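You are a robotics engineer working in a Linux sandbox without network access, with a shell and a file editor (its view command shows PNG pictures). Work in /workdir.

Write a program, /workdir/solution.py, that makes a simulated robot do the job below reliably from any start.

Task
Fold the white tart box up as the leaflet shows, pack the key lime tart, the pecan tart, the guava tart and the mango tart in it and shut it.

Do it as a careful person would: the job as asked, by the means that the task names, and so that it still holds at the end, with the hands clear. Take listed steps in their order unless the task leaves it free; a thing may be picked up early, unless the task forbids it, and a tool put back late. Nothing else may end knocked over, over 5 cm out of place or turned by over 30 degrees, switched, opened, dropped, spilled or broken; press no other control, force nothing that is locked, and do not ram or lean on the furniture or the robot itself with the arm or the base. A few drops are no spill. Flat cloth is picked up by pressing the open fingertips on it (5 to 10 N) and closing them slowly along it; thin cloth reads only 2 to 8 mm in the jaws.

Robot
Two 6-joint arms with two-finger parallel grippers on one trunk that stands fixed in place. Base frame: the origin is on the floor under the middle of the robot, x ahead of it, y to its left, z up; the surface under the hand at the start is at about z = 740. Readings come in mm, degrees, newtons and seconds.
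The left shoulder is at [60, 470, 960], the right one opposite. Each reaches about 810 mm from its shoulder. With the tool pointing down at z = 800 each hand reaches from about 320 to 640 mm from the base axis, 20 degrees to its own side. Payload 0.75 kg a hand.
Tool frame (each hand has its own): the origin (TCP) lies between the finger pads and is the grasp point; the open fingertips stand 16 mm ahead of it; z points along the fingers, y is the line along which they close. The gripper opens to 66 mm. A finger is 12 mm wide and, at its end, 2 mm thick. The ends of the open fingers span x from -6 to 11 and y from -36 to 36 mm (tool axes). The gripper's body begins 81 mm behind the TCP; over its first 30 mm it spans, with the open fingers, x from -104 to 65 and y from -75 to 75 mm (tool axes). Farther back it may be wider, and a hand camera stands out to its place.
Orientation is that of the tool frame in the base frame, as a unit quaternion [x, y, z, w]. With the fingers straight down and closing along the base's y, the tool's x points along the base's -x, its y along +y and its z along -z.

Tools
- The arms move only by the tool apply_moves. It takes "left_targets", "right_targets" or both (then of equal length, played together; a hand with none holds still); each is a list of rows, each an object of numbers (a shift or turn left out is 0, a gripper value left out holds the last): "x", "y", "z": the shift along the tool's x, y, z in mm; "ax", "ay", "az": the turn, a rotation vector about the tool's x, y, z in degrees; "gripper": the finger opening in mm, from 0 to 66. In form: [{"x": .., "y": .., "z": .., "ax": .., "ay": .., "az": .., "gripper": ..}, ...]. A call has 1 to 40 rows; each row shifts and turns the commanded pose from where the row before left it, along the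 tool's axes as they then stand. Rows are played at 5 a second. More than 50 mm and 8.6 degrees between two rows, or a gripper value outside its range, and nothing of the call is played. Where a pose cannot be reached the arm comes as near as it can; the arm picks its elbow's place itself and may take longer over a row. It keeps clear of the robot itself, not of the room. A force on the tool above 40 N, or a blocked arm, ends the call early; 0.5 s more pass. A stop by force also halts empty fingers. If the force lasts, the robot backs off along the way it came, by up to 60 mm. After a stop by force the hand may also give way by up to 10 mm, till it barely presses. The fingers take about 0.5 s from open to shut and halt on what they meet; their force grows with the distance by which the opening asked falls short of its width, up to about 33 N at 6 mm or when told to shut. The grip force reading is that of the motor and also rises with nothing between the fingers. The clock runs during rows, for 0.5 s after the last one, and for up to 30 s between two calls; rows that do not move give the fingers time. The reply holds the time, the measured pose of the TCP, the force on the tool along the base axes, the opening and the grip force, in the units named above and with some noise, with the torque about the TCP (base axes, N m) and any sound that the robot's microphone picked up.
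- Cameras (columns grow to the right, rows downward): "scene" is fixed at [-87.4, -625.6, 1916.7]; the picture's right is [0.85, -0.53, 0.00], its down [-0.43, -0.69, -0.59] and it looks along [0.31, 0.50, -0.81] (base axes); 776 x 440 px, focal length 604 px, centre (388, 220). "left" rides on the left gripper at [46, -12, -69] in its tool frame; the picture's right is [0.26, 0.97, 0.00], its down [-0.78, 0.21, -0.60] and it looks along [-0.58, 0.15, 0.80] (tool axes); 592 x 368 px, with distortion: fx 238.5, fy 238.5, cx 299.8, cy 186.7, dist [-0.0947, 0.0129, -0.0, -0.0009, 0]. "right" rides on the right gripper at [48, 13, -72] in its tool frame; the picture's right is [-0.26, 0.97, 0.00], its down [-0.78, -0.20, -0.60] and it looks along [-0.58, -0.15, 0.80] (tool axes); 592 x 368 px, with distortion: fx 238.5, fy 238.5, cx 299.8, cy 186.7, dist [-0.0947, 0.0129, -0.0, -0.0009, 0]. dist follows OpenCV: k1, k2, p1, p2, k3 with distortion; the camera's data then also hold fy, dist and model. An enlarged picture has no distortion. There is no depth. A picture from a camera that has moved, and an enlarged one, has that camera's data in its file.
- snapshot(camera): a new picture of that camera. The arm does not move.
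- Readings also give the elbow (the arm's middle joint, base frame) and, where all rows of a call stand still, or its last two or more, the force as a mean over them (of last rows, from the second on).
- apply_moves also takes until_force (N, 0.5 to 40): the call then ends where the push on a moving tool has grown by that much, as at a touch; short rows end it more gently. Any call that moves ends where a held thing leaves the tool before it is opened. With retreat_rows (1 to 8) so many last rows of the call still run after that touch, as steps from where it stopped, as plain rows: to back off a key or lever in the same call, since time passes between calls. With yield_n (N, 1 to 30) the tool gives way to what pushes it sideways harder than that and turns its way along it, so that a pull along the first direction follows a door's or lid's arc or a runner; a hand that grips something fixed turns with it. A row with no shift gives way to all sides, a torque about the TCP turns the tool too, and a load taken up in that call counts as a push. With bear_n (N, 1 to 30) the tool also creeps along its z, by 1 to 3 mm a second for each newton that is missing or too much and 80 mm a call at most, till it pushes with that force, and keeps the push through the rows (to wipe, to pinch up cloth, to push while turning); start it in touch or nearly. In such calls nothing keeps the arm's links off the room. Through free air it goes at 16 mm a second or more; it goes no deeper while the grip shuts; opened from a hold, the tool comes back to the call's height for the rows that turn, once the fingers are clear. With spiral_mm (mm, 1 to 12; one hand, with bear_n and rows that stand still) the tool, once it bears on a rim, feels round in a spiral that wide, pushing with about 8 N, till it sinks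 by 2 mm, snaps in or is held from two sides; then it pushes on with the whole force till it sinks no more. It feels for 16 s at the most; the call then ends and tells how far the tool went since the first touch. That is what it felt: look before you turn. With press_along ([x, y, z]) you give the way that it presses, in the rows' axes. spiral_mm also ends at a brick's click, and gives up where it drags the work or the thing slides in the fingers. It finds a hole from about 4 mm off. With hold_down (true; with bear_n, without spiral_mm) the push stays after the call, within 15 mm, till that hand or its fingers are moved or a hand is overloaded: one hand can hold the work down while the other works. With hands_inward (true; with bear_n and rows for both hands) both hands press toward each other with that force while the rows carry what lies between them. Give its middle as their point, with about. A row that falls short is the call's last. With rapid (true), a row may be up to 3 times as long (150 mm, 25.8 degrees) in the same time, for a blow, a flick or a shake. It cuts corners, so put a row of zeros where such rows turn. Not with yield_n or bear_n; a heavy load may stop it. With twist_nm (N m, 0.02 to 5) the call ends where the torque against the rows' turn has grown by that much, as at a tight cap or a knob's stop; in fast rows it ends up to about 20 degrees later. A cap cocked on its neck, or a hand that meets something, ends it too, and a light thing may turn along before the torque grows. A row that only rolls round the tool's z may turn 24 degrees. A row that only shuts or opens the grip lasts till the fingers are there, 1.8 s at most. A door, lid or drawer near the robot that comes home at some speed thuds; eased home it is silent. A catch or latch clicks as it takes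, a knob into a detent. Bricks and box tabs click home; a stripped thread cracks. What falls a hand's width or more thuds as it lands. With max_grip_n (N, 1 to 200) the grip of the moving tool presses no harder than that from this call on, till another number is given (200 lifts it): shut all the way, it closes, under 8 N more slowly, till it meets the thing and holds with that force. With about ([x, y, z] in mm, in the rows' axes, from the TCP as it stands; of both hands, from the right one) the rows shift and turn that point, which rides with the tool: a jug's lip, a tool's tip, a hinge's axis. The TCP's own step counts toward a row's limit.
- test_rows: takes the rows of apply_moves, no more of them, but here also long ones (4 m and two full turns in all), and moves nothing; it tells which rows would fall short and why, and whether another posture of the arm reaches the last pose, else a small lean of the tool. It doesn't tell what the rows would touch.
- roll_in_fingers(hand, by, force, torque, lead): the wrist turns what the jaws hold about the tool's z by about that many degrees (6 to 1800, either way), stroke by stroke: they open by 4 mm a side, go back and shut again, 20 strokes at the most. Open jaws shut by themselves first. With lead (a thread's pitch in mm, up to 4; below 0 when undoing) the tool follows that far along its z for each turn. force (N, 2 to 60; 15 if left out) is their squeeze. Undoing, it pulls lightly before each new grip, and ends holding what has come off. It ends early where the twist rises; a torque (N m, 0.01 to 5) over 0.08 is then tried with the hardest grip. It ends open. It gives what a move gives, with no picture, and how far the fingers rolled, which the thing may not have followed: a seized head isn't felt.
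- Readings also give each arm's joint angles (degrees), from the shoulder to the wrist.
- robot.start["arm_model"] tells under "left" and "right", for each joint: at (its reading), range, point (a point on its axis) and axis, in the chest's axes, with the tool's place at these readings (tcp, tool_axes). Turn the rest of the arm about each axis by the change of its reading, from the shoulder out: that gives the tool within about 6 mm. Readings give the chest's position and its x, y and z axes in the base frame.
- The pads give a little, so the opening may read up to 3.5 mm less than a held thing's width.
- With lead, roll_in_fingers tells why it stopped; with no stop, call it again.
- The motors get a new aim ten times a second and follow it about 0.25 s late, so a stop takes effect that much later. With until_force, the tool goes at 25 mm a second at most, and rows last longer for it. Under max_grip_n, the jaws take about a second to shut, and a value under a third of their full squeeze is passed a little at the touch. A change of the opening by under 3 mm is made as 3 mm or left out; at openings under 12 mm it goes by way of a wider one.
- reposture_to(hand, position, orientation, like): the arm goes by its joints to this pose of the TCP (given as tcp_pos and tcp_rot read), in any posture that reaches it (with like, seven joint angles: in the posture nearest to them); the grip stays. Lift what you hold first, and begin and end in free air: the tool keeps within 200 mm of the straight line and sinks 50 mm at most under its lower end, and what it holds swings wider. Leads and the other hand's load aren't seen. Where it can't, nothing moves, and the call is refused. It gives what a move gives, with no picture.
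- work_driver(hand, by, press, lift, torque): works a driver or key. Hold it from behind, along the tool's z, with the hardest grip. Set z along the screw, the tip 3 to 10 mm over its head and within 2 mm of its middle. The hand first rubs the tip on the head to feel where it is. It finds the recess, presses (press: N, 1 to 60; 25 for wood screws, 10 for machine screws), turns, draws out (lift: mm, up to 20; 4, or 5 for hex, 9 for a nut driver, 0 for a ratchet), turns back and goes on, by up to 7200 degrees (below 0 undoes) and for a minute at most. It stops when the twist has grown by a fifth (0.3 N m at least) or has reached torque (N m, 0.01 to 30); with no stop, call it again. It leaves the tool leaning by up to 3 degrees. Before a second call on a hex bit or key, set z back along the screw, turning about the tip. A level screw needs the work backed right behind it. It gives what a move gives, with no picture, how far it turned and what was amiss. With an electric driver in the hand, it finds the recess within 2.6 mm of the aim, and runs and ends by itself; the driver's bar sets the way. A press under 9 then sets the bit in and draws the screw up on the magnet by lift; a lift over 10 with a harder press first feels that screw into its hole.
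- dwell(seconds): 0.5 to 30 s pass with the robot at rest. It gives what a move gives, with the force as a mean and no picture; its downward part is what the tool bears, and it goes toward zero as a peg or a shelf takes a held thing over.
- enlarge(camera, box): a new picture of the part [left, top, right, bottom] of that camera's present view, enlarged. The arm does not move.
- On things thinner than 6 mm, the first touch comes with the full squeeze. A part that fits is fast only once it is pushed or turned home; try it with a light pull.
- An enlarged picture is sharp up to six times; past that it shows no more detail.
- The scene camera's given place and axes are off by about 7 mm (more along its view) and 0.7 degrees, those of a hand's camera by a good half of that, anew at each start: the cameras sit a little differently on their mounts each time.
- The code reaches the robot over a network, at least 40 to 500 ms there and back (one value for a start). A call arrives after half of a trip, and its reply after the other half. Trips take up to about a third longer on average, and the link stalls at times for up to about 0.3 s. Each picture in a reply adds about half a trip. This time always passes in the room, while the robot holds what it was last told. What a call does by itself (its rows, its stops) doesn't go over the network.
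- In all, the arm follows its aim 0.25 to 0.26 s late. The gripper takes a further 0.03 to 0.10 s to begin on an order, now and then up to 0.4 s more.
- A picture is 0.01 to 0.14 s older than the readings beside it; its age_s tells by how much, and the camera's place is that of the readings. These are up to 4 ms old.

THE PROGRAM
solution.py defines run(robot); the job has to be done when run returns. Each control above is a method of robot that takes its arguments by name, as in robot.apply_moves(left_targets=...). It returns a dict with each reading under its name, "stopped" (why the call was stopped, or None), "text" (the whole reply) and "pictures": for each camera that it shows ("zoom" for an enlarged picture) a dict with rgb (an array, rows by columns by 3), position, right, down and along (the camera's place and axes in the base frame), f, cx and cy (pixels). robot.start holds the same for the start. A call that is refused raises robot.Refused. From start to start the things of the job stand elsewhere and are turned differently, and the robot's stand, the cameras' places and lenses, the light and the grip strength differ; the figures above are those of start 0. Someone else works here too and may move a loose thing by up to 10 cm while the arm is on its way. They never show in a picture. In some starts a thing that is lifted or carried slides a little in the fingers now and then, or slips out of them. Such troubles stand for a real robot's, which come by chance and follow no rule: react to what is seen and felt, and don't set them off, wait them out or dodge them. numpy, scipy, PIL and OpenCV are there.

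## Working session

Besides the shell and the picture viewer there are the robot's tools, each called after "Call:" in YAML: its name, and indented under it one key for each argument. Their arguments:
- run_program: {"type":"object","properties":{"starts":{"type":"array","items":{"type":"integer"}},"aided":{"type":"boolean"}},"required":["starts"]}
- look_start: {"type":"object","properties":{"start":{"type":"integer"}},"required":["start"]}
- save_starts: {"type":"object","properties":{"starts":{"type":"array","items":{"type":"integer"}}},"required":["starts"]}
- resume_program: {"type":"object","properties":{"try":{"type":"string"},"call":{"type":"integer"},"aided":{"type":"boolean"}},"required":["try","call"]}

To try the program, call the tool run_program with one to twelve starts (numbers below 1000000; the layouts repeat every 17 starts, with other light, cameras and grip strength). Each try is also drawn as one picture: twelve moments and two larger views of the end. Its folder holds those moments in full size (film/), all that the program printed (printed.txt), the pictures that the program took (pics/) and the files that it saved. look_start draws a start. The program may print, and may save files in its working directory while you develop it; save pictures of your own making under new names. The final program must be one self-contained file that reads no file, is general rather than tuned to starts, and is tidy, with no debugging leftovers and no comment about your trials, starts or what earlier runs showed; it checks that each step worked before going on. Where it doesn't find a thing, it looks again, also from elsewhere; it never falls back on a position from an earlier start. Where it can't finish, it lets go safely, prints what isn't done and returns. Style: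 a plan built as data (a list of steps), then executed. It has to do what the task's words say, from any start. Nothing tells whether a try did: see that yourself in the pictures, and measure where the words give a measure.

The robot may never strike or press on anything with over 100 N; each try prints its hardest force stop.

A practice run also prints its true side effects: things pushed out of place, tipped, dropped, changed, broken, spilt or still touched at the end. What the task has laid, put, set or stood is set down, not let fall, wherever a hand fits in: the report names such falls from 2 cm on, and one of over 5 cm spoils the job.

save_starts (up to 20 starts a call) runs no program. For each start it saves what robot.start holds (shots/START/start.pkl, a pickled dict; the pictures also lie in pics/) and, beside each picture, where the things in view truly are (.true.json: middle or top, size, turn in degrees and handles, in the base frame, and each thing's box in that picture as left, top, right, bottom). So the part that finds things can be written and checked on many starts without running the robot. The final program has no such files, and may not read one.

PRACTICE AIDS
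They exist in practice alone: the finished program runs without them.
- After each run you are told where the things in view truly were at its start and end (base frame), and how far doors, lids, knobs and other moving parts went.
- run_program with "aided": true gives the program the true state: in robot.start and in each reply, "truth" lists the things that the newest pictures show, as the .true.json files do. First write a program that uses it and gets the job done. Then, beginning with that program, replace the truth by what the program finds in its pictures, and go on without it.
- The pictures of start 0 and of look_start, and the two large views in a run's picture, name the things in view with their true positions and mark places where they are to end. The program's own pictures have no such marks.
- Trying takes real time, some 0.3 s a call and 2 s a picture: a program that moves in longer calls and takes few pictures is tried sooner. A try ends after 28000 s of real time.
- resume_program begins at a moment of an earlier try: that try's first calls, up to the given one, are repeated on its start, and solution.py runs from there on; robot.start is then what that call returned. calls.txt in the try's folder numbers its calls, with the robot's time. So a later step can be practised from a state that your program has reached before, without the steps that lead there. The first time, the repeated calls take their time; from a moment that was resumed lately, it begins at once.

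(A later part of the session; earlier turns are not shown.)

```bash
cd /workdir; cat src/e_plan.py
```

```text
# ---------------------------------------------------------------- finding things and calibrating

MIDDLE_OF_TABLE = {'x': 400., 'y': 200., 'yaw': 0.}


def first_sight(job, thing, around, spread, turns, target):
    """Looks for a thing in the scene picture, then through the hand cameras."""
    eyes = (('scene', None), ('left', (330, 250, 1160)), ('right', (330, -100, 1140)), ('left', (330, 60, 1140)))
    for camera, eye in eyes:
        view, slack = (job.view_from(camera, eye, target), (8, 3)) if eye else (job.view(camera), (3, 0.5))
        state = search(thing, [view], around, spread, 12, turns)
        fit = refine(thing, [view], state, {'x': 10, 'y': 10, 'yaw': 4}, slack, (12, 8, 5, 3, 2))
        if fit.share > 0.55 and fit.count > 50:
            return fit.state
    raise Trouble('not to be seen')


def find_leaflet(job):
    far_half = {**MIDDLE_OF_TABLE, 'x': 620.}
    job.leaflet = first_sight(job, LEAFLET, far_half, (180, 360), range(-45, 46, 3), (650, 200, 860))


def find_blank(job):
    flat = dict.fromkeys(BOX.names[1:], 0.)
    job.box = first_sight(job, BOX, {**MIDDLE_OF_TABLE, **flat}, (190, 330), range(0, 360, 4), (400, 200, TABLE))


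def varied_poses(job, side, count):
    """Poses that show a camera much of the blank's outline, as unlike each other and those before as can be."""
    arm, things, (R, origin) = job.arms[side], job.obstacles(side), placed(job.box)
    outline = BOX.points[BOX.cut] @ R.T + origin
    outline = outline[outline[:, 0] > TABLE_EDGE[1]]

    def in_view(q):
        eye, axes = arm.camera(q)
        local = (outline - eye) @ axes
        inside = np.all(np.abs(local[:, :2]) < local[:, 2:] * (1.2, 0.72), axis=1)
        return np.sum(inside & ~arm.solids(q, 66)[0].blocks(eye, outline - eye))
    aims = [gaze(arm, target + far * np.r_[np.multiply(cs(bearing), cs(tilt)[1]), cs(tilt)[0]], target, azimuth)
            for target in origin + np.outer((-40, 70, 170), R[:, 1])
            for far, tilt in ((190, 12), (200, 35), (260, 25), (250, 50), (380, 50))
            for bearing in range(0, 360, 45) for azimuth in range(0, 360, 45)]
    poses = np.array([q for q in arm.easy_poses(aims) if abs(q[3]) < 100 and abs(q[5]) < 150])
    near = np.array([np.linalg.norm(arm.camera(q)[0] - origin - 70 * R[:, 1]) for q in poses])
    taken, chosen = job.poses_tried[side], []
    while len(chosen) < count and len(poses):
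        unlike = [np.linalg.norm((poses - q) * (2, 2, 2, 1, 1, 0.5), axis=1) for q in taken + chosen]
        k = np.argmax(np.min(unlike, 0) / near ** 1.5 if unlike else -np.linalg.norm(poses - UNWOUND, axis=1))
        if in_view(poses[k]) > 70 and gap(arm.solids(poses[k], 66), things) > (40 if job.sightings else 55):
            chosen.append(poses[k])
        poses, near = np.delete(poses, k, 0), np.delete(near, k)
    taken += chosen
    return sorted(chosen, key=lambda q: q[5])


def calibrate_arms(job, count=5):
    """Each camera sees the flat blank from several poses; the arms' errors are then what makes all views agree."""
    state, views, matches = dict(job.box), [], {}

    def include(view):
        view.p, view.R = job.arms[view.side].camera(view.q)
        match = match_blank(view, state)
        if match:
            matches[view] = match

    def agree():
        return calibrate(job.arms, job.sightings + [(state, list(matches.values()))])
    for side, arm in job.arms.items():
        job.retire(job.other(side).side)
        for q in varied_poses(job, side, count):
            with contextlib.suppress(Unreachable):
                job.travel(side, Aim(*arm.tip(q), 66))
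                views.append(job.view(side, leaflet_solids(job.leaflet)))
                include(views[-1])
                if views[-1] in matches:
                    agree()
                    job.box = dict(state)
    for view in views:
        include(view)
    while all(sum(view.side == side for view in matches) > count / 2 for side in SIDES):
        misses = agree()
        if misses.max() < 1.6:
            job.box = dict(state)
            job.sightings.append((state, list(matches.values())))
            return
        del matches[list(matches)[misses[-len(matches):].argmax()]]
    job.sightings = []
    for arm in job.arms.values():
        arm.errors = np.zeros_like(arm.errors)
    find_blank(job)
    raise Trouble('the views of the blank disagree')


def measure_leaflet(job):
    R, origin = placed(job.leaflet)
    views = [job.view_from('left', (300, origin[1] + y, 1000), origin + R @ (40, y, 80)) for y in (-90, 90)]
    rough = search(LEAFLET, views, job.leaflet, (60, 60), 5, range(-8, 9, 2))
    fit = refine(LEAFLET, views, rough, {'x': 8, 'y': 8, 'yaw': 3})
    if fit.share < 0.4:
        find_leaflet(job)
        raise Trouble('the leaflet is not where it seemed to be')
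    job.leaflet = fit.state


def over_tin(job, *more):
    """Views from above: of the tin where it was last seen, then all over the right of the table."""
    job.retire('left')
    places = [(job.tin['x'], job.tin['y'], 230, 130)] if job.tin else []
    for x, y, high, spread in [*places, (420, -200, 340, 260), *more, (420, -40, 300, 240), (420, -380, 300, 240)]:
        yield job.view_from('right', (x - 30, y - 50, TABLE + high), (x, y, TABLE)), {'x': x, 'y': y}, (spread, spread)


def find_tin(job):
    for view, around, spread in itertools.chain(over_tin(job), over_tin(job)):
        yaw = job.tin['yaw'] if job.tin else 0
        state = search(TIN, [view], {**around, 'yaw': yaw}, spread, 6, range(-45, 45, 3))
        fit = refine(TIN, [view], state, {'x': 6, 'y': 6, 'yaw': 3})
        if fit.share > 0.6 and fit.count > 35:
            job.tin = {**fit.state, 'yaw': yaw + wrap(fit.state['yaw'] - yaw, 90)}
            return
    raise Trouble('the tin is not to be seen')


# ---------------------------------------------------------------- the tin and the tarts

FLAVOURS = ('key lime', 'pecan', 'guava', 'mango')
PLACES = ((-34, 30), (34, 30), (-34, -30), (34, -30))
TIN_LINE = -105.  # the front of the blank and the hand that lifts it need the table up to here


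def slide_tin(job, goal):
    """The right hand pinches the tin's rim, between two tarts, and slides it to a goal."""
    for _ in range(3):
        R = placed(job.tin)[0]
        out = min((X, Y, -X, -Y), key=lambda v: (R @ v + placed(goal)[0] @ v)[1])
        closing = max((out, -out), key=lambda v: (R @ v)[1])

        def at(state, height, push=0):
            aim = touch(84 * out + height * Z, leaning(0, 0, closing), grip=26, push=-push * Z)
            return carried(aim, *placed(state))
        job.travel('right', at(job.tin, 75))
        fit = refine(TIN, [job.view('right')], job.tin, {'x': 6, 'y': 6, 'yaw': 3})
        if fit.share > 0.5 and np.linalg.norm(spot(fit.state) - spot(job.tin)) < 6:
            job.tin_home = job.tin_home or fit.state
            job.settle('right', at(fit.state, 28))
            job.go({'right': [at(fit.state, 4), at(fit.state, 4, 1.5)]}, step=6)
            job.stay('right', 6, 0, squeeze=25)
            way = [posed(pose) for pose in np.linspace(pose_of(fit.state), pose_of(goal), 8)]
            job.go({'right': [at(state, 4)._replace(grip=0) for state in way]}, step=10, spin=3, carrying=True)
            job.tin = dict(goal)
            job.stay('right', 3, 22)
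            job.go({'right': [at(goal, 70)]}, free=True)
        find_tin(job)
        if np.linalg.norm(spot(job.tin) - spot(goal)) < 14 and abs(job.tin['yaw'] - goal['yaw']) < 10:
            return
    raise Trouble('the tin did not follow')


def clear_tin(job):
    find_tin(job)
    if tin_solids(job.tin)[0].points()[:, 1].max() > TIN_LINE + 10:
        slide_tin(job, {'x': job.tin['x'], 'y': TIN_LINE - 95, 'yaw': job.tin['yaw'] - wrap(job.tin['yaw'], 90)})


def return_tin(job):
    """Slides the tin back to where it stood, if it was moved, after pushing the shut box out of its way."""
    home = job.tin_home
    if not home:
        return
    find_tin(job)
    if np.linalg.norm(spot(job.tin) - spot(home)) < 20 and abs(job.tin['yaw'] - home['yaw']) < 15:
        return
    for _ in range(3):
        ahead = placed(job.box)[0][:2, 1]
        far = 0
        while gap(BOX.solids(posed(spot(job.box) + far * ahead, job.box)), tin_solids(home)) <= 12:
            far += 10
        if not far:
            return slide_tin(job, home)
        if job.clicks < 2:
            break
        job.play(push_box(far + 5))
        job.box = posed(spot(job.box) + (far + 5) * ahead, job.box)
        job.look()
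    raise Trouble('the box is in the way')


def on_floor(job, tart):
    """Where a tart lies, in the box's axes."""
    R, origin = placed(job.box)
    return ((placed(tart)[1] - origin) @ R)[:2]


def lies_at(job, tart, places):
    return any(np.linalg.norm(on_floor(job, tart) - place) < 16 for place in places)


def find_tart(job, name, filled):
    """The tart of a flavour, and those round it. All go in, so if none seems to have that flavour, another will do."""
    found = []
    for view, around, spread in over_tin(job, (*spot(job.box), 250, 90)):
        tarts = find_tarts(view, around, spread)
        found += [(tart, [other for other in tarts if other is not tart])
                  for tart in tarts if not lies_at(job, tart, filled)]
        for tart, others in found:
            if tart['flavour'] == name:
                return tart, others
    if not found:
        raise Trouble(f'the {name} tart is not to be seen')
    return found[0]


def tart_grip(point, height, grip=None):
    """In the box's axes: the hold on a tart whose foot is at a height over a point."""
    return touch(np.add(point, (0, 0, height + 17)), leaning(0, 14, -X), (2, 0, -10), grip)


def over_tart(tart, yaw, height, grip=None):
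    return carried(tart_grip((0, 0, 4), height, grip), rot(Z, yaw), placed(tart)[1])


def roomiest_yaw(job, tart, others, width):
    """The turn of the hand that leaves its open fingers the most room between the other tarts and the box."""
    arm, things = job.arms['right'], BOX.solids(job.box) + leaflet_solids(job.leaflet)

    def merit(turned):
        aim = over_tart(tart, job.box['yaw'] + turned, 0)
        hand = hand_solid('right', aim.tip, aim.R, width)
        low = hand.points()[hand.points()[:, 2] < TABLE + 28, :2]
        rooms = [np.linalg.norm(low - spot(other), axis=1).min() - 25 for other in others]
        reachable = len(arm.easy_poses([aim, over_tart(tart, job.box['yaw'] + turned, 70)])) == 2
        return min(10, gap([hand], things), *rooms) - 0.03 * abs(turned) - 50 * (not reachable)
    return job.box['yaw'] + max(range(-90, 91, 15), key=merit)


def still_there(job, tart, slack):
    for seen in find_tarts(job.view('right'), tart, (12, 12)):
        if np.linalg.norm(spot(seen) - spot(tart)) < slack:
            return seen
    raise Moved('the tart seems to have moved')


def pick_tart(job, name, filled):
    """Closes the fingers gently on a tart, after two more looks on the way. Returns it, and its hold by height."""
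    arm = job.arms['right']
    tart, others = find_tart(job, name, filled)
    width = 60 if np.abs(on_floor(job, tart)).max() < 90 else 66
    yaw = roomiest_yaw(job, tart, others, width)
    job.travel('right', over_tart(tart, yaw, 70, width))
    tart = still_there(job, tart, 10)
    job.settle('right', over_tart(tart, yaw, 26), 2.5)
    if job.wary:
        still_there(job, tart, 4)
    job.go({'right': [over_tart(tart, yaw, 0)]}, step=8)
    if arm.tip(arm.q_read)[0][2] - arm.tip()[0][2] > 5:
        raise Trouble('the fingers have met something')
    job.stay('right', 10, 0, squeeze=3.5)
    if not 36 < arm.width < 52:
        raise Trouble(f'no hold on the {name} tart')
    return tart, functools.partial(over_tart, tart, yaw)


def lay_tart(place):
    """The way of a tart over the front wall and down to its place."""
    point = np.r_[place, CARD]
    before = np.array([place[0], -125, CARD])
    return [tart_grip(before, height) for height in (30, 66)] + [tart_grip(point, height) for height in (66, 28, 0)]


def packing():
    return [move('right', [aim._replace(grip=58) for place in PLACES for aim in lay_tart(place)])]


def pack(job, k):
    job.position(lambda box: packing(), PACKING)
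    tart, at = pick_tart(job, FLAVOURS[k], PLACES[:k])
    *before, above, low, down = [carried(aim, *placed(job.box)) for aim in lay_tart(PLACES[k])]
    way = [at(35), *before] if on_floor(job, tart)[1] < -110 else [at(66)]
    job.held = [at(35), at(0)]
    job.go({'right': way}, step=20, free=True, carrying=True)
    job.held = [*way[::-1], at(0)]
    if job.wary:
        job.glance('right')
    job.go({'right': [above]}, step=20, free=True, carrying=True)
    job.held = [low, down]
    job.settle('right', low, 2.5, carrying=True)
    job.go({'right': [down]}, step=8)
    job.held = None
    job.stay('right', 4, 58)
    job.go({'right': [Aim(down.tip - 85 * down.R[:, 2], down.R)]}, step=15)


def packed(job, k):
    R, origin = placed(job.box)
    goal = origin + R @ np.r_[PLACES[k], 0]
    for eye in ((0, -45, 230), (-PLACES[k][0], -70, 260)):
        view = job.view_from('right', origin + R @ eye, goal)
        if any(lies_at(job, tart, [PLACES[k]]) for tart in find_tarts(view, posed(goal[:2]), (12, 12))):
            return True
    return False


# ---------------------------------------------------------------- the plan

Step = namedtuple('Step', 'name act check', defaults=(None,))

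# Places of the box (x, y, yaw) where both arms work with ease.
FAR_SIDE, NEAR_SIDE, EARS, FRONT, PACKING = (342, 127, 0), (402, 95, -3), (372, 138, -3), (345, 125, -2), (348, 18, -8)


def fold(name, build, usual, wanted, also=lambda box: {}, loose=()):
    """A step that plays a script.

    wanted: for some creases, the least, the likely and the greatest angle afterwards.
    also: what else the script changes. loose: creases that are measured first, for they may have swung."""
    def act(job):
        job.position(build, usual)
        if loose:
            job.look(also=loose)
        job.play(build(job.box))
        job.box.update({crease: likely for crease, (_, likely, _) in wanted.items()})
        job.box.update(also(job.box))

    def check(job):
        seen = job.look(wanted, [crease for crease in also(job.box) if crease[0] == 'ear'])
        return seen and all(least <= job.box[crease] <= most for crease, (least, _, most) in wanted.items())
    return Step(name, act, check)


def turn_round(job):
    if abs(wrap(job.box['yaw'])) > 90:
        job.carry(np.array(FAR_SIDE, float), [s for s in (1, -1) if job.box['side', s] > 70])


def right_way_round(job):
    if abs(wrap(job.box['yaw'])) > 90 or job.troubled:
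        job.look()
    return abs(wrap(job.box['yaw'])) < 90


def side_step(s, usual):
    return fold('raise a side', lambda box: raise_side(box, s), usual, {('side', s): (87, 91, 104)},
                lambda box: {('ear', s, end): -35 for end in (1, -1)})


def ear_step(s, end):
    ear = ('ear', s, end)
    return fold('fold an ear in', lambda box: fold_ear(box, s, end), EARS, {ear: (78, 88, 108)}, loose=[ear])


def wing_step(name, build, s, angles):
    return fold(name, lambda box: build(box, s), PACKING, {('wing', s): angles})


def tart_step(k):
    return Step(f'pack the {FLAVOURS[k]} tart', lambda job: pack(job, k), lambda job: packed(job, k))


def rolled(box):
    return posed(spot(box) - LATCH_PULL * placed(box)[0][:2, 1], {'rim': 82, 'inner': 98})


def click_in(job):
    if job.clicks < 2:
        job.position(lambda box: click_tabs(), PACKING)
        job.play(click_tabs())
        job.look()


def shut(job):
    job.position(shut_lid, PACKING)
    job.play(shut_lid(job.box))


def is_shut(job):
    return job.look(['lid']) and job.box['back'] + job.box['lid'] > 174


SURVEY = [Step('find the leaflet', find_leaflet),
          Step('find the blank', find_blank),
          Step('calibrate the arms', calibrate_arms),
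          Step('measure the leaflet', measure_leaflet),
          Step('move the tin out of the way', clear_tin)]


def plan(far):
    """far: the side of the blank that lies away from the robot. If that is its left, the blank is turned round."""
    square = (80, 90, 100)
    return [
        Step('put the blank within reach', lambda job: job.position(lambda box: raise_side(box, far), FAR_SIDE)),
        Step('calibrate the arms there', calibrate_arms),
        side_step(far, FAR_SIDE),
        Step('turn the lid to the left', turn_round, right_way_round),
        side_step(-far, NEAR_SIDE if far > 0 else FAR_SIDE),
        *[ear_step(s, end) for s in (-1, 1) for end in (1, -1)],
        fold('raise the front wall', lambda box: raise_front(), FRONT, {'front': (35, 50, 80)}),
        fold('roll the inner wall over', roll_front, FRONT, {'front': square}, rolled),
        Step('click the tabs in', click_in, lambda job: job.clicks >= 2),
        fold('press the front wall home', lambda box: press_rim(), PACKING, {'front': square},
             lambda box: {'rim': 90, 'inner': 90}),
        fold('raise the back wall', lambda box: raise_back(), PACKING, {'back': (30, 41, 70), 'lid': (-5, 8, 30)}),
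        *[wing_step('fold a wing in', twist_wing, s, (42, 60, 110)) for s in (1, -1)],
        *[wing_step('crease a wing', crease_wing, s, (86, 94, 125)) for s in (1, -1)],
        fold('fold the flap in', bend_flap, PACKING, {'flap': (42, 54, 80)}),
        *[tart_step(k) for k in range(len(FLAVOURS))],
        Step('shut the lid', shut, is_shut)]


TIDYING = [Step('put the tin back', return_tin),
           Step('take the hands away', lambda job: [job.retire(side) for side in SIDES])]


def attempt(job, step):
    """Does a step once and says whether it worked."""
    job.troubled = None
    if job.lost:
        job.look()
    try:
        step.act(job)
    except Trouble as trouble:
        print(f'{step.name}: {trouble}')
        job.troubled = trouble
        if isinstance(trouble, Slipped):
            job.held = None
        job.let_go()
        if isinstance(trouble, Moved):
            before, job.wary = spot(job.box), False
            job.look()
            job.wary = np.linalg.norm(spot(job.box) - before) > 6
            return False
    return step.check(job) if step.check else not job.troubled


def achieve(job, step):
    job.wary = True
    for _ in range(5):
        try:
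            if attempt(job, step):
                return True
        except (Trouble, ValueError) as trouble:  # ValueError: a fit or a choice had nothing to work on
            print(f'{step.name}: {trouble}')
            job.let_go()
    return False


def execute(job, steps):
    """Does steps in their order until one fails; returns the names of those that are not done."""
    return [step.name for step in itertools.dropwhile(functools.partial(achieve, job), steps)]


def run(robot):
    job = Job(robot)
    left = execute(job, SURVEY)
    if left:
        left.append('fold, pack and shut the box')
    else:
        left = execute(job, plan(1 if abs(wrap(job.box['yaw'])) < 90 else -1))
    left += [step.name for step in TIDYING if not achieve(job, step)]
    print('Not done: ' + '; '.join(left) if left else 'The box is folded, packed and shut.')
```

```bash
cd /workdir; cat src/d_work.py; grep -n "TRUNK\|PLATE\|TABLE_EDGE" src/*.py
```

```text
# ---------------------------------------------------------------- where a script fits

TOP = solid(np.eye(3), (0, 0, 0), ((170, -500, TABLE - 30), (800, 800, TABLE)))
TRUNK = solid(np.eye(3), (0, 0, 0), ((-130, -130, 600), (130, 130, 833)))
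POSE = ('x', 'y', 'yaw')
AMPLE, ENOUGH = 22., 9.


def posed(values, state=None):
    return {**(state or {}), **dict(zip(POSE, values))}


def pose_of(state):
    return np.array([state[name] for name in POSE], float)


class Room:
    """The room that the arms and the card have during a script, depending on where the box lies."""

    def __init__(self, job, script, nearest=295):
        self.job, self.aims, self.nearest = job, aims_of(script), nearest
        self.hands = np.concatenate([hand_solid(side, aim.tip, aim.R, aim.grip).points() for side, aim in self.aims])
        self.card = BOX.edge(posed((0, 0, 0), job.box)) - TABLE * Z

    def margins(self, pose):
        R, origin = placed(posed(pose))
        near, reach, turning = dict.fromkeys(SIDES, UNWOUND), dict.fromkeys(SIDES, AMPLE), AMPLE
        for side, aim in self.aims:
            arm, aim = self.job.arms[side], carried(aim, R, origin)
            reach[side] = min(reach[side], arm.spare_reach(aim))
            if arm.spare_reach(aim) > -5:
                near[side] = arm.solve(aim, near[side])
                turning = min(turning, 2 * spare_turn(near[side]) - 6)
        hands, card = self.hands @ R.T + origin, self.card @ R.T + origin
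        others = leaflet_solids(self.job.leaflet) + tin_solids(self.job.tin)
        own = [*reach.values(), turning, pose[0] - self.nearest, PLATE.distance(hands) - 6, TRUNK.distance(card)]
        return np.array(own + [s.distance(points) + slack for s in others for points, slack in ((hands, 0), (card, 5))])

    def least(self, pose):
        return self.margins(pose).min()

    def best(self, usual, turning=True, ample=AMPLE):
        """The pose near a usual one that has ample room, or else the most; found by ever finer steps."""
        @functools.lru_cache(maxsize=None)
        def cost(change):
            lack = np.maximum(ample - self.margins(usual + np.array(change) / (1, 1, 3)), 0)
            return (lack ** 3).sum() + 0.04 * np.dot(change, change)
        ways = np.array(list(itertools.product((0, -1, 1), (0, -1, 1), (0, -1, 1) if turning else (0,))))
        change = (0, 0, 0)
        for step in (32, 16, 8, 4, 2):
            last = None
            while change != last and cost(change) > 0:
                last, change = change, min(map(tuple, change + ways * step), key=cost)
        return usual + np.array(change) / (1, 1, 3)


# ---------------------------------------------------------------- working at the table

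def gaze(arm, eye, target, azimuth):
    """The aim that puts a hand's camera at a place and has a target in the open part of its picture."""
    R = frame(target - eye, np.r_[cs(azimuth), 0]) @ rot(Y, 16)
    return Aim(eye - R @ (arm.mount[0] - TIP * Z), R, 66)


def rest(side):
    return Aim(np.array([330, 380 if side == 'left' else -380, 1040.]), leaning(0, 0, Y))


# Where each camera looks from, and at what, from the middle of the box.
ON_BASE = {'right': ((0, -190, 230), (0, -20, 10)), 'left': ((0, 110, 270), (0, 40, 0))}
ON_LID = {'right': ((0, -160, 250), (0, 60, 60)), 'left': ((0, 140, 400), (0, 130, 100))}
WALLS = ('front', 'back', 'lid', ('side', 1), ('side', -1))


class Job(Rig):
    """What is known of the things on the table, and the means to move among them and to move them."""

    def __init__(self, robot):
        super().__init__(robot)
        self.box = self.leaflet = self.tin = self.tin_home = self.held = self.troubled = None
        self.sightings, self.poses_tried = [], {side: [] for side in SIDES}
        self.wary, self.lost = True, False

    def obstacles(self, side):
        known = ((self.box, BOX.solids), (self.leaflet, leaflet_solids), (self.tin, tin_solids))
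        return [TOP, PLATE] + self.other(side).solids() + [s for state, solids in known if state for s in solids(state)]

    def travel(self, side, aim):
        """Goes to an aim by the joints, as directly as the things round it allow."""
        arm, things = self.arms[side], self.obstacles(side)
        ends, width = (arm.q, arm.joints(aim)), arm.width if aim.grip is None else aim.grip
        rooms = [(arm.tip(q)[0], gap(arm.solids(q, width), things)) for q in ends]
        if gap(arm.solids(ends[1], width), self.other(side).solids()) < 5:
            raise Unreachable('the other arm is in the way')

        def lifted(q, level):
            tip, R = arm.tip(q)
            higher = Aim(np.r_[tip[:2], max(tip[2], level)], R)
            return arm.solve(higher, q) if arm.spare_reach(higher) > 0 else q

        def through(corners):
            path = []
            for a, b in zip(corners, corners[1:]):
                far = np.linalg.norm(arm.tip(b)[0] - arm.tip(a)[0])
                count = int(np.ceil(max(np.abs(b - a).max() / 6.5, far / 36) - 1e-6))
                path += [a + (b - a) * k / count for k in range(1, count + 1)]
            return path or [corners[-1]]

        def lack(path):
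            return max(max(min(25, *(room + 0.3 * np.linalg.norm(arm.tip(q)[0] - tip) for tip, room in rooms))
                           - gap(arm.solids(q, width), things), 3 - spare_turn(q)) for q in path)
        aside = arm.joints(rest(side))
        detours = [[]] + [[np.r_[aside[:5], q[5]] for q in ends]]
        tried = []
        for detour, level in itertools.product(detours, (0, 850, 910, 980, 1060)):
            path = through([ends[0], lifted(ends[0], level), *detour, lifted(ends[1], level), ends[1]])
            tried.append((lack(path), path))
            if tried[-1][0] < 4:
                break
        worst, path = min(tried, key=lambda option: option[0])
        if worst > 15:
            raise Unreachable(f'no free way for the {side} hand')
        self.go({side: [Aim(*arm.tip(q), aim.grip) for q in path]}, 45, 8, free=True, squeeze=200)
        if np.linalg.norm(arm.tip(arm.q_read)[0] - aim.tip) > 15:
            arm.take_up()
            self.settle(side, aim)

    def retire(self, side):
        if np.linalg.norm(self.arms[side].tip()[0] - rest(side).tip) > 10:
            self.travel(side, rest(side))

    def vantage(self, side, eye, target):
        """Takes a camera to a place, or as near to it as the arm goes with ease."""
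        arm, things = self.arms[side], self.obstacles(side)
        for share in (0, 0.12, 0.25, 0.45, 0.7):
            place = eye + (rest(side).tip + 60 * Z - eye) * share
            poses = arm.easy_poses([gaze(arm, place, target, azimuth) for azimuth in range(0, 360, 30)])
            for q in sorted(poses, key=lambda q: np.abs(q - arm.q).max() + 0.3 * abs(q[5])):
                if gap(arm.solids(q, 66), things) > 28:
                    return self.travel(side, Aim(*arm.tip(q), 66))
        self.retire(side)

    def view_from(self, side, eye, target):
        self.vantage(side, np.array(eye, float), np.array(target, float))
        return self.view(side)

    def fit_box(self, views, spread, creases):
        """Fits the box near its last known state; if some creases aren't plainly as thought, tries all their angles."""
        def fitted(state):
            doubts = {name: 3 for name in BOX.names[1:] if state[name] or name in creases}
            return refine(BOX, views, state, {'x': 5, 'y': 5, 'yaw': 2, **doubts})
        state = self.box
        if spread > 50:
            state = search(BOX, views, state, (spread, spread), 10, range(-36, 37, 4))
        fit = fitted(search(BOX, views, state, (min(spread, 50),) * 2, 4, range(-8, 9, 2)))
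        if 'lid' in creases or not all(shown(fit, crease, 0.6) for crease in creases):
            state = fit.state
            for crease in creases:
                state = search_crease(views, state, crease)
            fit = max(fit, fitted(state), key=lambda option: option.count * option.share)
        return fit

    def look(self, creases=(), also=()):
        """Measures the box with both cameras, from other places too if need be. Says whether the creases were made out.

        An ear, wing or flap stands out plainly unless it is folded in, so one that shows nowhere is taken to be so."""
        eyes, self.lost = ON_LID if self.box['back'] > 20 or self.box['flap'] else ON_BASE, True
        for swing, higher in ((0, 0), (35, 50), (-35, 100)):
            origin = placed(self.box)[1]
            for side, (eye, target) in eyes.items():
                self.vantage(side, origin + rot(Z, swing) @ eye + higher * Z, origin + target)
            views = [self.view(side, leaflet_solids(self.leaflet)) for side in eyes]
            fits = (self.fit_box(views, spread, [*creases, *also]) for spread in (44, 150))
            fit = next((fit for fit in fits if fit.share > 0.58 and fit.count > 60), None)
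            if fit:
                unseen = [name for name in (*creases, *also) if not shown(fit, name, 0.5 if name in WALLS else 0.33)]
                self.box, self.lost = {**fit.state, **{crease: self.box[crease] for crease in unseen}}, False
                if not set(unseen) & set(creases):
                    return True
        if self.lost:
            raise Trouble('the box cannot be made out')
        return not set(unseen) & set(creases) & set(WALLS)

    def glance(self, side):
        fit = refine(BOX, [self.view(side)], self.box, {'x': 6, 'y': 6, 'yaw': 2})
        looked_for = sum(len(m.found) for m in fit.matches)
        if looked_for > 25 and (fit.share < 0.35 or np.linalg.norm(spot(fit.state) - spot(self.box)) > 8):
            raise Moved('the box seems to have moved')

    def play(self, script):
        R, origin = placed(self.box)
        aims = [(side, carried(aim, R, origin)) for side, aim in aims_of(script)]
        for side, arm in self.arms.items():
            others = [hand_solid(s, aim.tip, aim.R, aim.grip) for s, aim in aims if s != side]
            if len(others) == len(aims) or others and gap(arm.solids(), others[::3]) < 45:
                self.retire(side)
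        for part in script:
            if isinstance(part, Travel):
                self.travel(part.side, carried(part.aim, R, origin))
            elif isinstance(part, Move):
                aims = {side: [carried(aim, R, origin) for aim in some] for side, some in part.aims.items()}
                self.go(aims, **part.options)
            elif isinstance(part, Grip):
                self.stay(part.side, part.rows, part.width, squeeze=part.squeeze)
                if self.arms[part.side].width < 0.6:
                    raise Trouble('the fingers shut on nothing')
            elif isinstance(part, Wait):
                self.call('dwell', seconds=part.seconds)
            elif self.wary:
                self.glance(part.side)

    def let_go(self):
        """Sets down a tart in hand, eases off, opens the fingers a little and draws both hands back along them."""
        way, self.held = self.held, None
        if way:
            with contextlib.suppress(Trouble):
                self.go({'right': way}, step=12)
        for side, arm in self.arms.items():
            tip, R = arm.tip()
            if gap(arm.solids()[:1], self.obstacles(side)) < 20:
                back = [Aim(tip - far * R[:, 2], R) for far in (20, 45, 70)]
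                with contextlib.suppress(Trouble):
                    self.go({side: [Aim(tip, R)] * 2})
                    self.stay(side, 3, min(arm.width + 16, 66), squeeze=200)
                    self.go({side: [Aim(tip, R)] + [aim for aim in back if arm.spare_reach(aim) > 0]}, step=12)

    def position(self, build, usual):
        """Has the box lie where a script fits, near its usual place if it must be moved."""
        for _ in range(7):
            room, standing = Room(self, build(self.box)), [s for s in (1, -1) if self.box['side', s] > 70]
            here = pose_of(self.box)
            if room.least(here) > ENOUGH:
                return
            goal = room.best(np.r_[usual[:2], usual[2] if standing else here[2]], bool(standing))
            if room.least(here) > room.least(goal) - 4:
                return
            if standing:
                self.carry(goal, standing)
            else:
                self.drag(goal[:2])
            self.look()
        raise Trouble('the box cannot be put where there is room')

    def drag(self, goal):
        """Slides the flat blank some way toward a place, under the left fingertips."""
        shift = goal - spot(self.box)
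        far, way = min(np.linalg.norm(shift), 110), np.r_[unit(shift), 0] @ placed(self.box)[0]

        def script(point, closing):
            down = hold('left', point, leaning(0, 0, closing), 8, 66)[0]
            pressed = down[-1].aims['left'][-1]
            end = pressed._replace(tip=pressed.tip + far * way)
            return [*down,
                    move('left', [end._replace(push=end.push + 4 * way)], step=8),
                    move('left', [Aim(end.tip, end.R)]),
                    move('left', [Aim(end.tip + 60 * Z, end.R)], free=True)]
        options = [script(np.array([x, y, CARD]), closing)
                   for x in (0, -45, 45) for y in (35, 170, -40) for closing in (Y, -Y, X, -X)]
        self.play(max(options, key=lambda option: Room(self, option, 0).margins(pose_of(self.box))[[0, 2, 4, 6]].min()))
        self.box = posed(spot(self.box) + 0.75 * far * unit(shift), self.box)

    def route(self, room, goal):
        """Poses that lead the box to a goal, each shifted to where there is room: (the least room, the poses)."""
        here = pose_of(self.box)
        count = int(max(np.linalg.norm(goal[:2] - here[:2]) / 50, abs(goal[2] - here[2]) / 10)) + 1
        poses, aside = [], np.zeros(3)
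        for k in range(1, count):
            direct = here + (goal - here) * k / count
            poses.append(room.best(direct + 0.7 * aside, False, 15))
            aside = poses[-1] - direct
        return min(map(room.least, [here, *poses, goal])), poses + [goal]

    def carry(self, goal, standing):
        """The left hand pinches a standing side and slides the box to a goal."""
        options, turned = [], wrap(goal[2] - self.box['yaw'])
        for s, closing, more in itertools.product(standing, (1, -1), (turned, turned - np.sign(turned) * 360)):
            above, on = grasp_side(self.box, s, closing)
            room = Room(self, [move('left', [above, on])], 220)
            start = self.arms['left'].easy_poses([carried(on, *placed(self.box))])
            if start and abs(more) < 230 and abs(start[0][5] + more) < 200:
                least, poses = self.route(room, np.r_[goal[:2], self.box['yaw'] + more])
                aims = [carried(on, *placed(posed(pose))) for pose in poses]
                if self.follows('left', start[0], aims):
                    options.append((min(least, 15) - 0.01 * abs(start[0][5]), above, on, aims))
        if not options:
            raise Unreachable('no hold to carry the box by')
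        _, above, on, aims = max(options, key=lambda option: option[0])
        self.play([Travel('left', above), Look('left'), move('left', [on], free=True), Grip('left', 0, 4, 200)])
        self.go({'left': aims}, step=12, spin=3, carrying=True)
        self.settle('left', aims[-1], carrying=True)
        self.box = posed(goal, self.box)
        self.stay('left', 3, 36)
        self.go({'left': [carried(above._replace(grip=None), *placed(self.box))]}, free=True)

    def follows(self, side, q, aims):
        try:
            for aim in aims:
                q = self.arms[side].joints(aim, q)
        except Unreachable:
            return False
        return True


def shown(fit, crease, least):
    count, share = support(fit, BOX.beyond(crease))
    return count >= 6 and share > least
src/a_kin.py:143:PLATE = solid(np.eye(3), (0, 0, 0), ((-240, -640, 833), (163, 640, 890)))
src/a_kin.py:425:        picture, in_the_way = self.call('snapshot', camera=camera)['pictures'][camera], [PLATE, *in_the_way]
src/b_vision.py:152:TABLE_EDGE = (180, 240)  # the least and greatest x at which the table may begin
src/b_vision.py:251:        over_table = before_end & (points[:, 0] > TABLE_EDGE[0])
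src/b_vision.py:379:        expected = on_table | (BOX.place(state, match.chosen)[0][:, 0] > TABLE_EDGE[1])
src/d_work.py:6:TRUNK = solid(np.eye(3), (0, 0, 0), ((-130, -130, 600), (130, 130, 833)))
src/d_work.py:38:        own = [*reach.values(), turning, pose[0] - self.nearest, PLATE.distance(hands) - 6, TRUNK.distance(card)]
src/d_work.py:88:        return [TOP, PLATE] + self.other(side).solids() + [s for state, solids in known if state for s in solids(state)]
src/e_plan.py:34:    outline = outline[outline[:, 0] > TABLE_EDGE[1]]
```

```bash
cd /workdir; cat src/a_kin.py; cat dev/env.py
```

```text
"""Folds the tart box, packs the four tarts in it and shuts it.

The hand cameras fit a hinged model of the card to its edges; the flat blank also serves to calibrate both arms.
The job is three lists of steps at the end: SURVEY, plan() and TIDYING. A folding step builds a script of moves in the
box's own axes, has the box put where that script fits, plays it and is checked by camera; what fails is tried again.
Units: mm, degrees, newtons.
"""
import contextlib
import copy
import functools
import itertools
import re
from collections import namedtuple

import cv2
import numpy as np
from scipy.spatial.transform import Rotation

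SIDES = ('left', 'right')
X, Y, Z = np.eye(3)
TABLE = 740.
TIP = 16.  # from the TCP to the fingertips


class Trouble(Exception):
    """A step didn't go as planned."""


class Unreachable(Trouble):
    """An arm can't get there."""


class Slipped(Trouble):
    """A thing has left the fingers."""


class Moved(Trouble):
    """A thing is not where it was last seen."""


# ---------------------------------------------------------------- geometry

def unit(v):
    v = np.asarray(v, float)
    return v / np.linalg.norm(v)


def cs(degrees):
    return np.cos(np.radians(degrees)), np.sin(np.radians(degrees))


def wrap(degrees, period=360):
    return (degrees + period / 2) % period - period / 2


def rot(axis, degrees):
    (x, y, z), (c, s) = unit(axis), cs(degrees)
    d = 1 - c
    return np.array([[c + d * x * x, d * x * y - s * z, d * x * z + s * y],
                     [d * x * y + s * z, c + d * y * y, d * y * z - s * x],
                     [d * x * z - s * y, d * y * z + s * x, c + d * z * z]])


def rotvec(R):
    return np.degrees(Rotation.from_matrix(R).as_rotvec())


def turn(v):
    return cv2.Rodrigues(np.radians(np.asarray(v, float)))[0]


def frame(z, y):
    z = unit(z)
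    y = unit(np.asarray(y, float) - z * (z @ y))
    return np.column_stack([np.cross(y, z), y, z])


def leaning(lean_x, lean_y, closing):
    """A tool whose fingers point so many degrees from straight down toward x and y."""
    lean = np.hypot(lean_x, lean_y)
    c, s = cs(lean)
    return frame(np.r_[np.array([lean_x, lean_y]) * s / max(lean, 1e-9), -c], closing)


def placed(state):
    """Turn and origin of a thing that lies on the table at state's x, y and yaw."""
    return rot(Z, state['yaw']), np.array([state['x'], state['y'], TABLE])


def spot(state):
    return np.array([state['x'], state['y']])


@functools.lru_cache(maxsize=None)
def edge_points(boxes):
    """Points along the edges of some boxes."""
    out = []
    for low, high in np.frombuffer(boxes).reshape(-1, 2, 3):
        for k in range(3):
            axes = [(a, b) for a, b in zip(low, high)]
            axes[k] = np.linspace(low[k], high[k], int((high[k] - low[k]) / 20) + 2)
            out += itertools.product(*axes)
    return np.unique(out, axis=0)


class Solid(namedtuple('Solid', 'R origin boxes')):
    """Boxes, each a low and a high corner, in axes of their own."""

    def points(self):
        return edge_points(self.boxes.tobytes()) @ self.R.T + self.origin

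    def distance(self, points):
        local = (points - self.origin) @ self.R
        d = np.abs(local[:, None] - self.boxes.mean(1)) - (self.boxes[:, 1] - self.boxes[:, 0]) / 2
        return (np.linalg.norm(np.maximum(d, 0), axis=2) + np.minimum(d.max(2), 0)).min()

    def blocks(self, eye, rays):
        start, rays = (eye - self.origin) @ self.R, rays @ self.R
        ends = (self.boxes - start)[None] / np.where(rays == 0, 1e-9, rays)[:, None, None]
        enter, leave = ends.min(2).max(2), ends.max(2).min(2)
        return ((enter < leave) & (enter > 0)).any(1)


def solid(R, origin, *boxes):
    return Solid(R, np.asarray(origin, float), np.array(boxes, float))


def gap(some, others):
    """The least distance between two groups of solids."""
    points = [np.concatenate([s.points() for s in group]) for group in (others, some)]
    return min(s.distance(p) for group, p in zip((some, others), points) for s in group)


# ---------------------------------------------------------------- the arms

SHOULDER = np.array([60., -470, 960])
UPPER, FORE, WRIST = np.array([60., 0, 300]), 300., 199.8
LIMITS = np.array([[-175, 175], [-104, 70], [2, 178], [-175, 175], [-105, 126], [-175, 175]], float)
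UNWOUND = np.array([0, 0, 90, 0, 60, 0.])
REACH = 596.
STRAIGHT = np.array([[0, 0, 1.], [0, 1, 0], [-1, 0, 0]])
MIRROR = np.diag([1., -1, 1])
PLATE = solid(np.eye(3), (0, 0, 0), ((-240, -640, 833), (163, 640, 890)))
SAG = np.array([0, -0.125, -0.05, 0, 0, 0])
FRICTION = np.array([0.16, 1.05, 0.38, 0.13, 0.14, 0.17])
STIFFNESS = np.array([130, 190, 280, 60, 130, 30.])


def links(side, q):
    """Tool pose, joint axes and points on them; the left arm is the mirror image of the right."""
    R1 = rot(Z, q[0])
    elbow = SHOULDER + R1 @ rot(Y, q[1]) @ UPPER
    R3 = R1 @ rot(Y, q[1] + q[2] - 90)
    wrist = elbow + R3[:, 0] * FORE
    R4 = R3 @ rot(X, q[3])
    R6 = R4 @ rot(Y, q[4]) @ rot(X, q[5])
    p, R = wrist + R6[:, 0] * WRIST, R6 @ STRAIGHT
    axes = np.array([Z, R1[:, 1], R1[:, 1], R3[:, 0], R4[:, 1], R6[:, 0]])
    points = np.array([SHOULDER, SHOULDER, elbow, wrist, wrist, wrist])
    if side == 'left':
        return MIRROR @ p, MIRROR @ R @ MIRROR, -axes @ MIRROR, points @ MIRROR
    return p, R, axes, points


def forward(side, q):
    return links(side, q)[:2]


def inverse(side, p, R, near):
    if side == 'left':
        p, R = MIRROR @ p, MIRROR @ R @ MIRROR
    R6 = R @ STRAIGHT.T
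    w = p - R6[:, 0] * WRIST - SHOULDER
    d, upper = np.linalg.norm(w), np.linalg.norm(UPPER)
    if not 100 < d < upper + FORE - 0.5:
        raise Unreachable(f'the {side} hand cannot reach that far')
    rise = np.degrees(np.arcsin(w[2] / d))
    a = np.degrees(np.arccos((upper ** 2 + d * d - FORE ** 2) / (2 * upper * d)))
    b = np.degrees(np.arccos((FORE ** 2 + d * d - upper ** 2) / (2 * FORE * d)))
    q1 = np.degrees(np.arctan2(w[1], w[0]))
    q2 = 90 - rise - a - np.degrees(np.arctan2(UPPER[0], UPPER[2]))
    M = (rot(Z, q1) @ rot(Y, b - rise)).T @ R6
    wrist = np.arctan2(M[1, 0], -M[2, 0]), np.arccos(np.clip(M[0, 0], -1, 1)), np.arctan2(M[0, 1], M[0, 2])
    q = np.r_[q1, q2, b - rise + 90 - q2, np.degrees(wrist)]
    both = [near + wrap(v - near) for v in (q, q + [0, 0, 0, 180, -2 * q[4], 180])]
    return min(both, key=lambda v: np.abs(v - near).sum())


def spare_turn(q):
    """How far the joints are from their limits, and the wrist from straight."""
    return min((q - LIMITS[:, 0]).min(), (LIMITS[:, 1] - q).min(), q[4])


def hand_solid(side, tip, R, width):
    s, w = (-1 if side == 'left' else 1), round(width / 2)
    boxes = [((-36, -50, -112), (36, 50, -81)), ((-20, -75, -112), (20, 75, -81)), ((-104, -25, -130), (-30, 25, -85)),
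             ((36, 13 * s - 14, -88), (65, 13 * s + 14, -58)), ((-38, -32, -230), (32, 32, -112))]
    finger = ((6, 16, -5, 10, 6), (-10, 6, -8, 13, 13), (-30, -10, -12, 16, 21), (-81, -30, -20, 22, 38))
    for z0, z1, x0, x1, thick in finger:
        boxes += [((x0, w, z0), (x1, w + thick, z1)), ((x0, -w - thick, z0), (x1, -w, z1))]
    return solid(R, tip - TIP * R[:, 2], *boxes)


Aim = namedtuple('Aim', 'tip R grip push', defaults=(None, np.zeros(3)))


class Arm:
    """One arm. It tracks its commanded pose and leads it ahead of the wanted one against weight, friction and load."""

    def __init__(self, side, start):
        self.side = side
        self.shoulder = MIRROR @ SHOULDER if side == 'left' else SHOULDER
        self.errors = np.zeros(17)  # joint offsets, the arm's shift, its camera's shift and turn, the arm's tilt
        self.read(start)
        camera = start['pictures'][side]
        self.mount = self.R_read.T @ (camera['position'] - self.p_read), self.R_read.T @ camera_axes(camera)
        self.q, self.push = self.q_read, np.zeros(3)
        self.way, self.friction = np.array([0, 0.35, 0, 0, 0, 0]), FRICTION.copy()
        self.doubt = np.array([np.diag([f * f, f * f / 9]) for f in FRICTION])
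        self.command = forward(side, self.q + self.lead(self.q, self.way, self.push))

    def read(self, reply):
        angles = np.array(reply[self.side + '_joint angles'], float)[[0, 1, 3, 4, 5, 6]]
        self.p_read = np.array(reply[self.side + '_tcp_pos'], float)
        self.R_read = Rotation.from_quat(reply[self.side + '_tcp_rot']).as_matrix()
        self.q_read = self.finer(angles, self.p_read, self.R_read)
        self.width = reply[self.side + '_width']

    def finer(self, q, p, R):
        """The joint angles that go with a pose, which is read more finely than they are."""
        try:
            fine = inverse(self.side, p, R, q)
        except Unreachable:
            return q
        return fine if np.abs(fine - q).max() < 1 else q

    def seat(self, errors):
        """The turn and shift that take the arm from where it is said to be mounted to where it is."""
        tilt = turn((errors[15], errors[16], 0))
        return tilt, self.shoulder + errors[6:9] - tilt @ self.shoulder

    def tip(self, q=None, errors=None):
        e = self.errors if errors is None else errors
        (p, R), (tilt, shift) = forward(self.side, (self.q if q is None else q) + e[:6]), self.seat(e)
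        return tilt @ (p + TIP * R[:, 2]) + shift, tilt @ R

    def camera(self, q, errors=None):
        e = self.errors if errors is None else errors
        (tip, R), (place, axes) = self.tip(q, e), self.mount
        return tip + R @ (place + axes @ e[9:12] - TIP * Z), R @ turn(e[12:15]) @ axes

    def solve(self, aim, near=UNWOUND):
        offsets, (tilt, shift) = self.errors[:6], self.seat(self.errors)
        p = (aim.tip - TIP * aim.R[:, 2] - shift) @ tilt
        return inverse(self.side, p, tilt.T @ aim.R, near + offsets) - offsets

    def joints(self, aim, near=UNWOUND):
        q = self.solve(aim, near)
        if np.any(q < LIMITS[:, 0] + 2) or np.any(q > LIMITS[:, 1] - 2):
            raise Unreachable(f'a joint of the {self.side} arm would pass its limit')
        return q

    def spare_reach(self, aim):
        far = np.linalg.norm(aim.tip - (TIP + WRIST) * aim.R[:, 2] - self.shoulder - self.errors[6:9])
        return min(REACH - far, far - 150)

    def easy_poses(self, aims):
        """The joint angles of those aims that the arm takes with some way to spare."""
        poses = [self.solve(aim) for aim in aims if self.spare_reach(aim) > 10]
        return [q for q in poses if spare_turn(q) > 10]

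    def solids(self, q=None, width=None):
        q = self.q if q is None else q
        elbow, wrist = links(self.side, q)[3][2:4]
        forearm = solid(frame(wrist - elbow, np.cross(Z, wrist - elbow)), elbow, ((-32, -32, -30), (32, 32, FORE + 30)))
        return [hand_solid(self.side, *self.tip(q), self.width if width is None else width), forearm]

    def lead(self, q, way, push):
        p, R, axes, points = links(self.side, q)
        weight, centres = np.zeros(6), (points[1:3].mean(0), points[2:4].mean(0), points[3] + R[:, 2] * 80)
        for last, mass, centre in zip((2, 4, 6), (0.8, 0.9, 1.), centres):
            weight[:last] += (axes * np.cross(centre - points, -Z * mass * 9.81e-3)).sum(1)[:last]
        friction = self.friction + [0, 0.07 * (weight[1] - 7.3), 0, 0, 0, 0]
        load = np.cross(axes, p + TIP * R[:, 2] - points) @ push / 1000
        return SAG * weight + friction * way + np.degrees(load / STIFFNESS)

    def path(self, aims, step, spin):
        """Fills in one aim a row."""
        (tip, R), push, out = self.tip(), self.push, []
        for aim in aims:
            shift, v, more = aim.tip - tip, rotvec(R.T @ aim.R), aim.push - push
            count = max(1, int(np.ceil(max(np.linalg.norm([shift / step, v / spin, more / 4], axis=1)) - 1e-6)))
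            shares = np.arange(1, count + 1) / count
            out += [Aim(tip + shift * k, R @ turn(v * k), aim.grip, push + more * k) for k in shares]
            tip, R, push = aim.tip, aim.R, aim.push
        return out

    def rows(self, path):
        """The rows of a path, each with the state that it leaves the arm in."""
        q, way, (p, R), out = self.q, self.way, self.command, []
        for aim in path:
            new = self.joints(aim, q)
            q, way = new, np.clip(way + (new - q) / 0.06, -1, 1)
            p1, R1 = forward(self.side, q + self.lead(q, way, aim.push))
            row = dict(zip(('x', 'y', 'z', 'ax', 'ay', 'az'), map(float, np.r_[R.T @ (p1 - p), rotvec(R.T @ R1)])))
            if aim.grip is not None:
                row['gripper'] = float(aim.grip)
            p, R = p1, R1
            out.append((row, (q, way, aim.push, (p, R))))
        return out

    def learn(self):
        """After a move through free air, a Kalman step shares each joint's miss between command and friction."""
        H = np.column_stack([np.ones(6), -self.way])
        self.doubt[:, 0, 0] += (0.15 * FRICTION) ** 2
        spread = np.einsum('jab,jb->ja', self.doubt, H)
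        gain = spread * ((np.abs(self.way) > 0.99) / ((spread * H).sum(1) + (0.1 * FRICTION + 0.04) ** 2))[:, None]
        self.doubt -= gain[:, :, None] * spread[:, None]
        change = gain * np.clip(self.q_read - self.q, -1.5, 1.5)[:, None]
        self.friction = np.clip(self.friction + change[:, 1], 0.3 * FRICTION, 2 * FRICTION)
        self.command = forward(self.side, inverse(self.side, *self.command, self.q) + change[:, 0])

    def reset(self):
        """A stop makes the measured pose the commanded one, and the arm then hangs a little below that."""
        self.push = np.zeros(3)
        self.command = forward(self.side, self.q_read + self.lead(self.q_read, np.zeros(6), self.push))
        self.doubt[:, 0, 0] += (0.3 * FRICTION) ** 2

    def take_up(self):
        """Goes on from where the arm has got to, when that is not where it was sent."""
        self.q, self.push = self.q_read, np.zeros(3)
        self.command = forward(self.side, self.q + self.lead(self.q, self.way, self.push))
        self.doubt[:, 0, 0] += (0.3 * FRICTION) ** 2


class Rig:
    """Both arms and their cameras."""

    def __init__(self, robot):
        self.robot = robot
        self.arms = {side: Arm(side, robot.start) for side in SIDES}
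        self.clicks = 0

    def call(self, name, **arguments):
        try:
            reply = getattr(self.robot, name)(**arguments)
        except self.robot.Refused as refusal:
            for arm in self.arms.values():
                arm.take_up()
            raise Trouble(f'refused: {refusal}')
        if 'left_tcp_pos' in reply:
            for arm in self.arms.values():
                arm.read(reply)
        self.clicks += ' '.join(re.findall(r'heard:.*', reply.get('text') or '')).count('click')
        return reply

    def go(self, aims, step=25., spin=5., free=False, carrying=False, squeeze=None):
        """Plays a list of aims for one hand or for each of both. Fingers that lose touch count only when carrying."""
        options = {} if squeeze is None else {'max_grip_n': squeeze}
        for slower in 0.7 ** np.arange(6):
            paths = {side: self.arms[side].path(some, step * slower, spin * slower) for side, some in aims.items()}
            count = max(map(len, paths.values()))
            paths = {side: path + path[-1:] * (count - len(path)) for side, path in paths.items()}
            rows = {side: self.arms[side].rows(path) for side, path in paths.items()}
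            sizes = np.array([list(row.values())[:6] for some in rows.values() for row, _ in some]).reshape(-1, 2, 3)
            if np.all(np.linalg.norm(sizes, axis=2) < (49, 8.4)):
                break
        played, shortfall = 0, {side: np.zeros(2) for side in aims}
        while played < count:
            targets = {side + '_targets': [row for row, _ in some[played:played + 40]] for side, some in rows.items()}
            reply = self.call('apply_moves', **targets, **options)
            short = re.findall(r'(left|right) hand out of reach(.*)', reply['text'])
            last_row = re.search(r'row (\d+)', reply['stopped'] or ' '.join(line for _, line in short))
            played = min(played + (max(int(last_row.group(1)), 1) if last_row else 40), count)
            for side, some in rows.items():
                arm = self.arms[side]
                arm.q, arm.way, arm.push, arm.command = some[played - 1][1]
            if reply['stopped']:
                unplayed = {side: path[played - 1:] for side, path in paths.items()}
                return self.after_stop(reply['stopped'], unplayed, free, carrying)
            for side, line in short:
                misses = re.findall(r'short by ([\d.]+) mm and ([\d.]+)', line) or [(8, 0)]
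                shortfall[side] += np.array(misses, float).max(0)
                if np.any(shortfall[side] > (18, 8)):
                    self.arms[side].take_up()
                    raise Unreachable(f'the {side} hand fell short')
        for side in aims if free else ():
            if shortfall[side].any():
                self.arms[side].take_up()
            else:
                self.arms[side].learn()

    def after_stop(self, why, unplayed, free, carrying):
        """Goes on with the rest of a move if the fingers merely let go of the card; any other stop is trouble."""
        pressing = {side: [Aim(*arm.tip(), push=arm.push)] for side, arm in self.arms.items()
                    if side not in unplayed and arm.push.any()}
        for arm in self.arms.values():
            arm.reset()
        lost_touch = 'left the tool' in why
        if lost_touch and not carrying:
            if pressing:
                self.go(pressing)
            return self.go(unplayed, 45, 8, free)
        for arm in self.arms.values():
            arm.q = arm.q_read
        raise (Slipped if lost_touch else Trouble)(why)

    def stay(self, side, rows, grip=None, **options):
        arm = self.arms[side]
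        self.go({side: [Aim(*arm.tip(), grip, arm.push)] * rows}, **options)

    def settle(self, side, aim, within=1.2, **options):
        """Goes to an aim through free air and makes up for what the arm falls short of it."""
        arm = self.arms[side]
        self.go({side: [aim]}, free=True, **options)
        for _ in range(2):
            if np.linalg.norm(arm.tip(arm.q_read)[0] - aim.tip) > within:
                arm.q = arm.q_read
                self.go({side: [aim] * 2}, free=True, **options)

    def other(self, side):
        return self.arms[SIDES[side == 'left']]

    def view(self, camera, in_the_way=()):
        picture, in_the_way = self.call('snapshot', camera=camera)['pictures'][camera], [PLATE, *in_the_way]
        if camera not in SIDES:
            return View(picture, (np.array(picture['position']), camera_axes(picture)), in_the_way)
        arm, other = self.arms[camera], self.other(camera)
        R = camera_axes(picture) @ arm.mount[1].T
        q = arm.finer(arm.q_read, picture['position'] - R @ arm.mount[0], R)
        return View(picture, arm.camera(q), in_the_way + arm.solids(q)[:1] + other.solids(other.q_read), camera, q)
import glob,pickle,json,sys,time,os
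exec(''.join(open(f).read() for f in sorted(glob.glob('/workdir/src/*.py'))))
np.set_printoptions(precision=1,suppress=True,linewidth=190)
def fmt(st): return ' '.join(f"{k if isinstance(k,str) else k[0]+''.join('+' if v>0 else '-' for v in k[1:])}={v:.1f}" for k,v in st.items() if isinstance(v,(int,float,np.floating)))
def draw(view,items,k=1):
    im=np.ascontiguousarray(view.rgb[:,:,::-1].astype(np.uint8)); im[view.open==0]=im[view.open==0]//2+np.array([60,0,0],np.uint8)
    im=cv2.resize(im,None,fx=k,fy=k)
    for thing,st in items:
        ch=thing.choose(view,st); uv,n=view.edges(*thing.place(st,ch)); ok=view.shows(uv)
        if not ok.any(): continue
        f,m=view.match(thing.feature,uv[ok],n[ok],2)
        for p,g in zip(uv[ok],f&(np.linalg.norm(m-uv[ok],axis=1)<1.5)): cv2.circle(im,tuple(np.rint((p+.5)*k-.5).astype(int).tolist()),1,(0,255,0) if g else (255,0,255),-1)
    return im
def sheet(ims,cols,fn='/tmp/a.png',scale=1):
    ims=[cv2.resize(i,None,fx=scale,fy=scale,interpolation=cv2.INTER_AREA) for i in ims]; ims+=[ims[0]*0]*(-len(ims)%cols)
    cv2.imwrite(fn,np.vstack([np.hstack(ims[i:i+cols]) for i in range(0,len(ims),cols)]))
def load(run,n):
    d=pickle.load(open(glob.glob(f'/workdir/runs/{run}/view{n:04d}.pkl')[0],'rb')); v=View.__new__(View); v.__dict__.update(d['v'],rgb=d['rgb'].astype(np.float32),maps={}); d['view']=v; return d
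def views_of(run): return [int(f[-8:-4]) for f in sorted(glob.glob(f'/workdir/runs/{run}/view*.pkl'))]
def job_at(run,n):
    k,_,arms,fields,sight,T,far=pickle.loads(pickle.load(open(f'/workdir/runs/{run}/states.pkl','rb'))[n]); j=Job.__new__(Job); j.__dict__.update(fields); j.arms={}
    for h in SIDES: j.arms[h]=Arm.__new__(Arm); j.arms[h].__dict__.update(arms[h])
    return j
```

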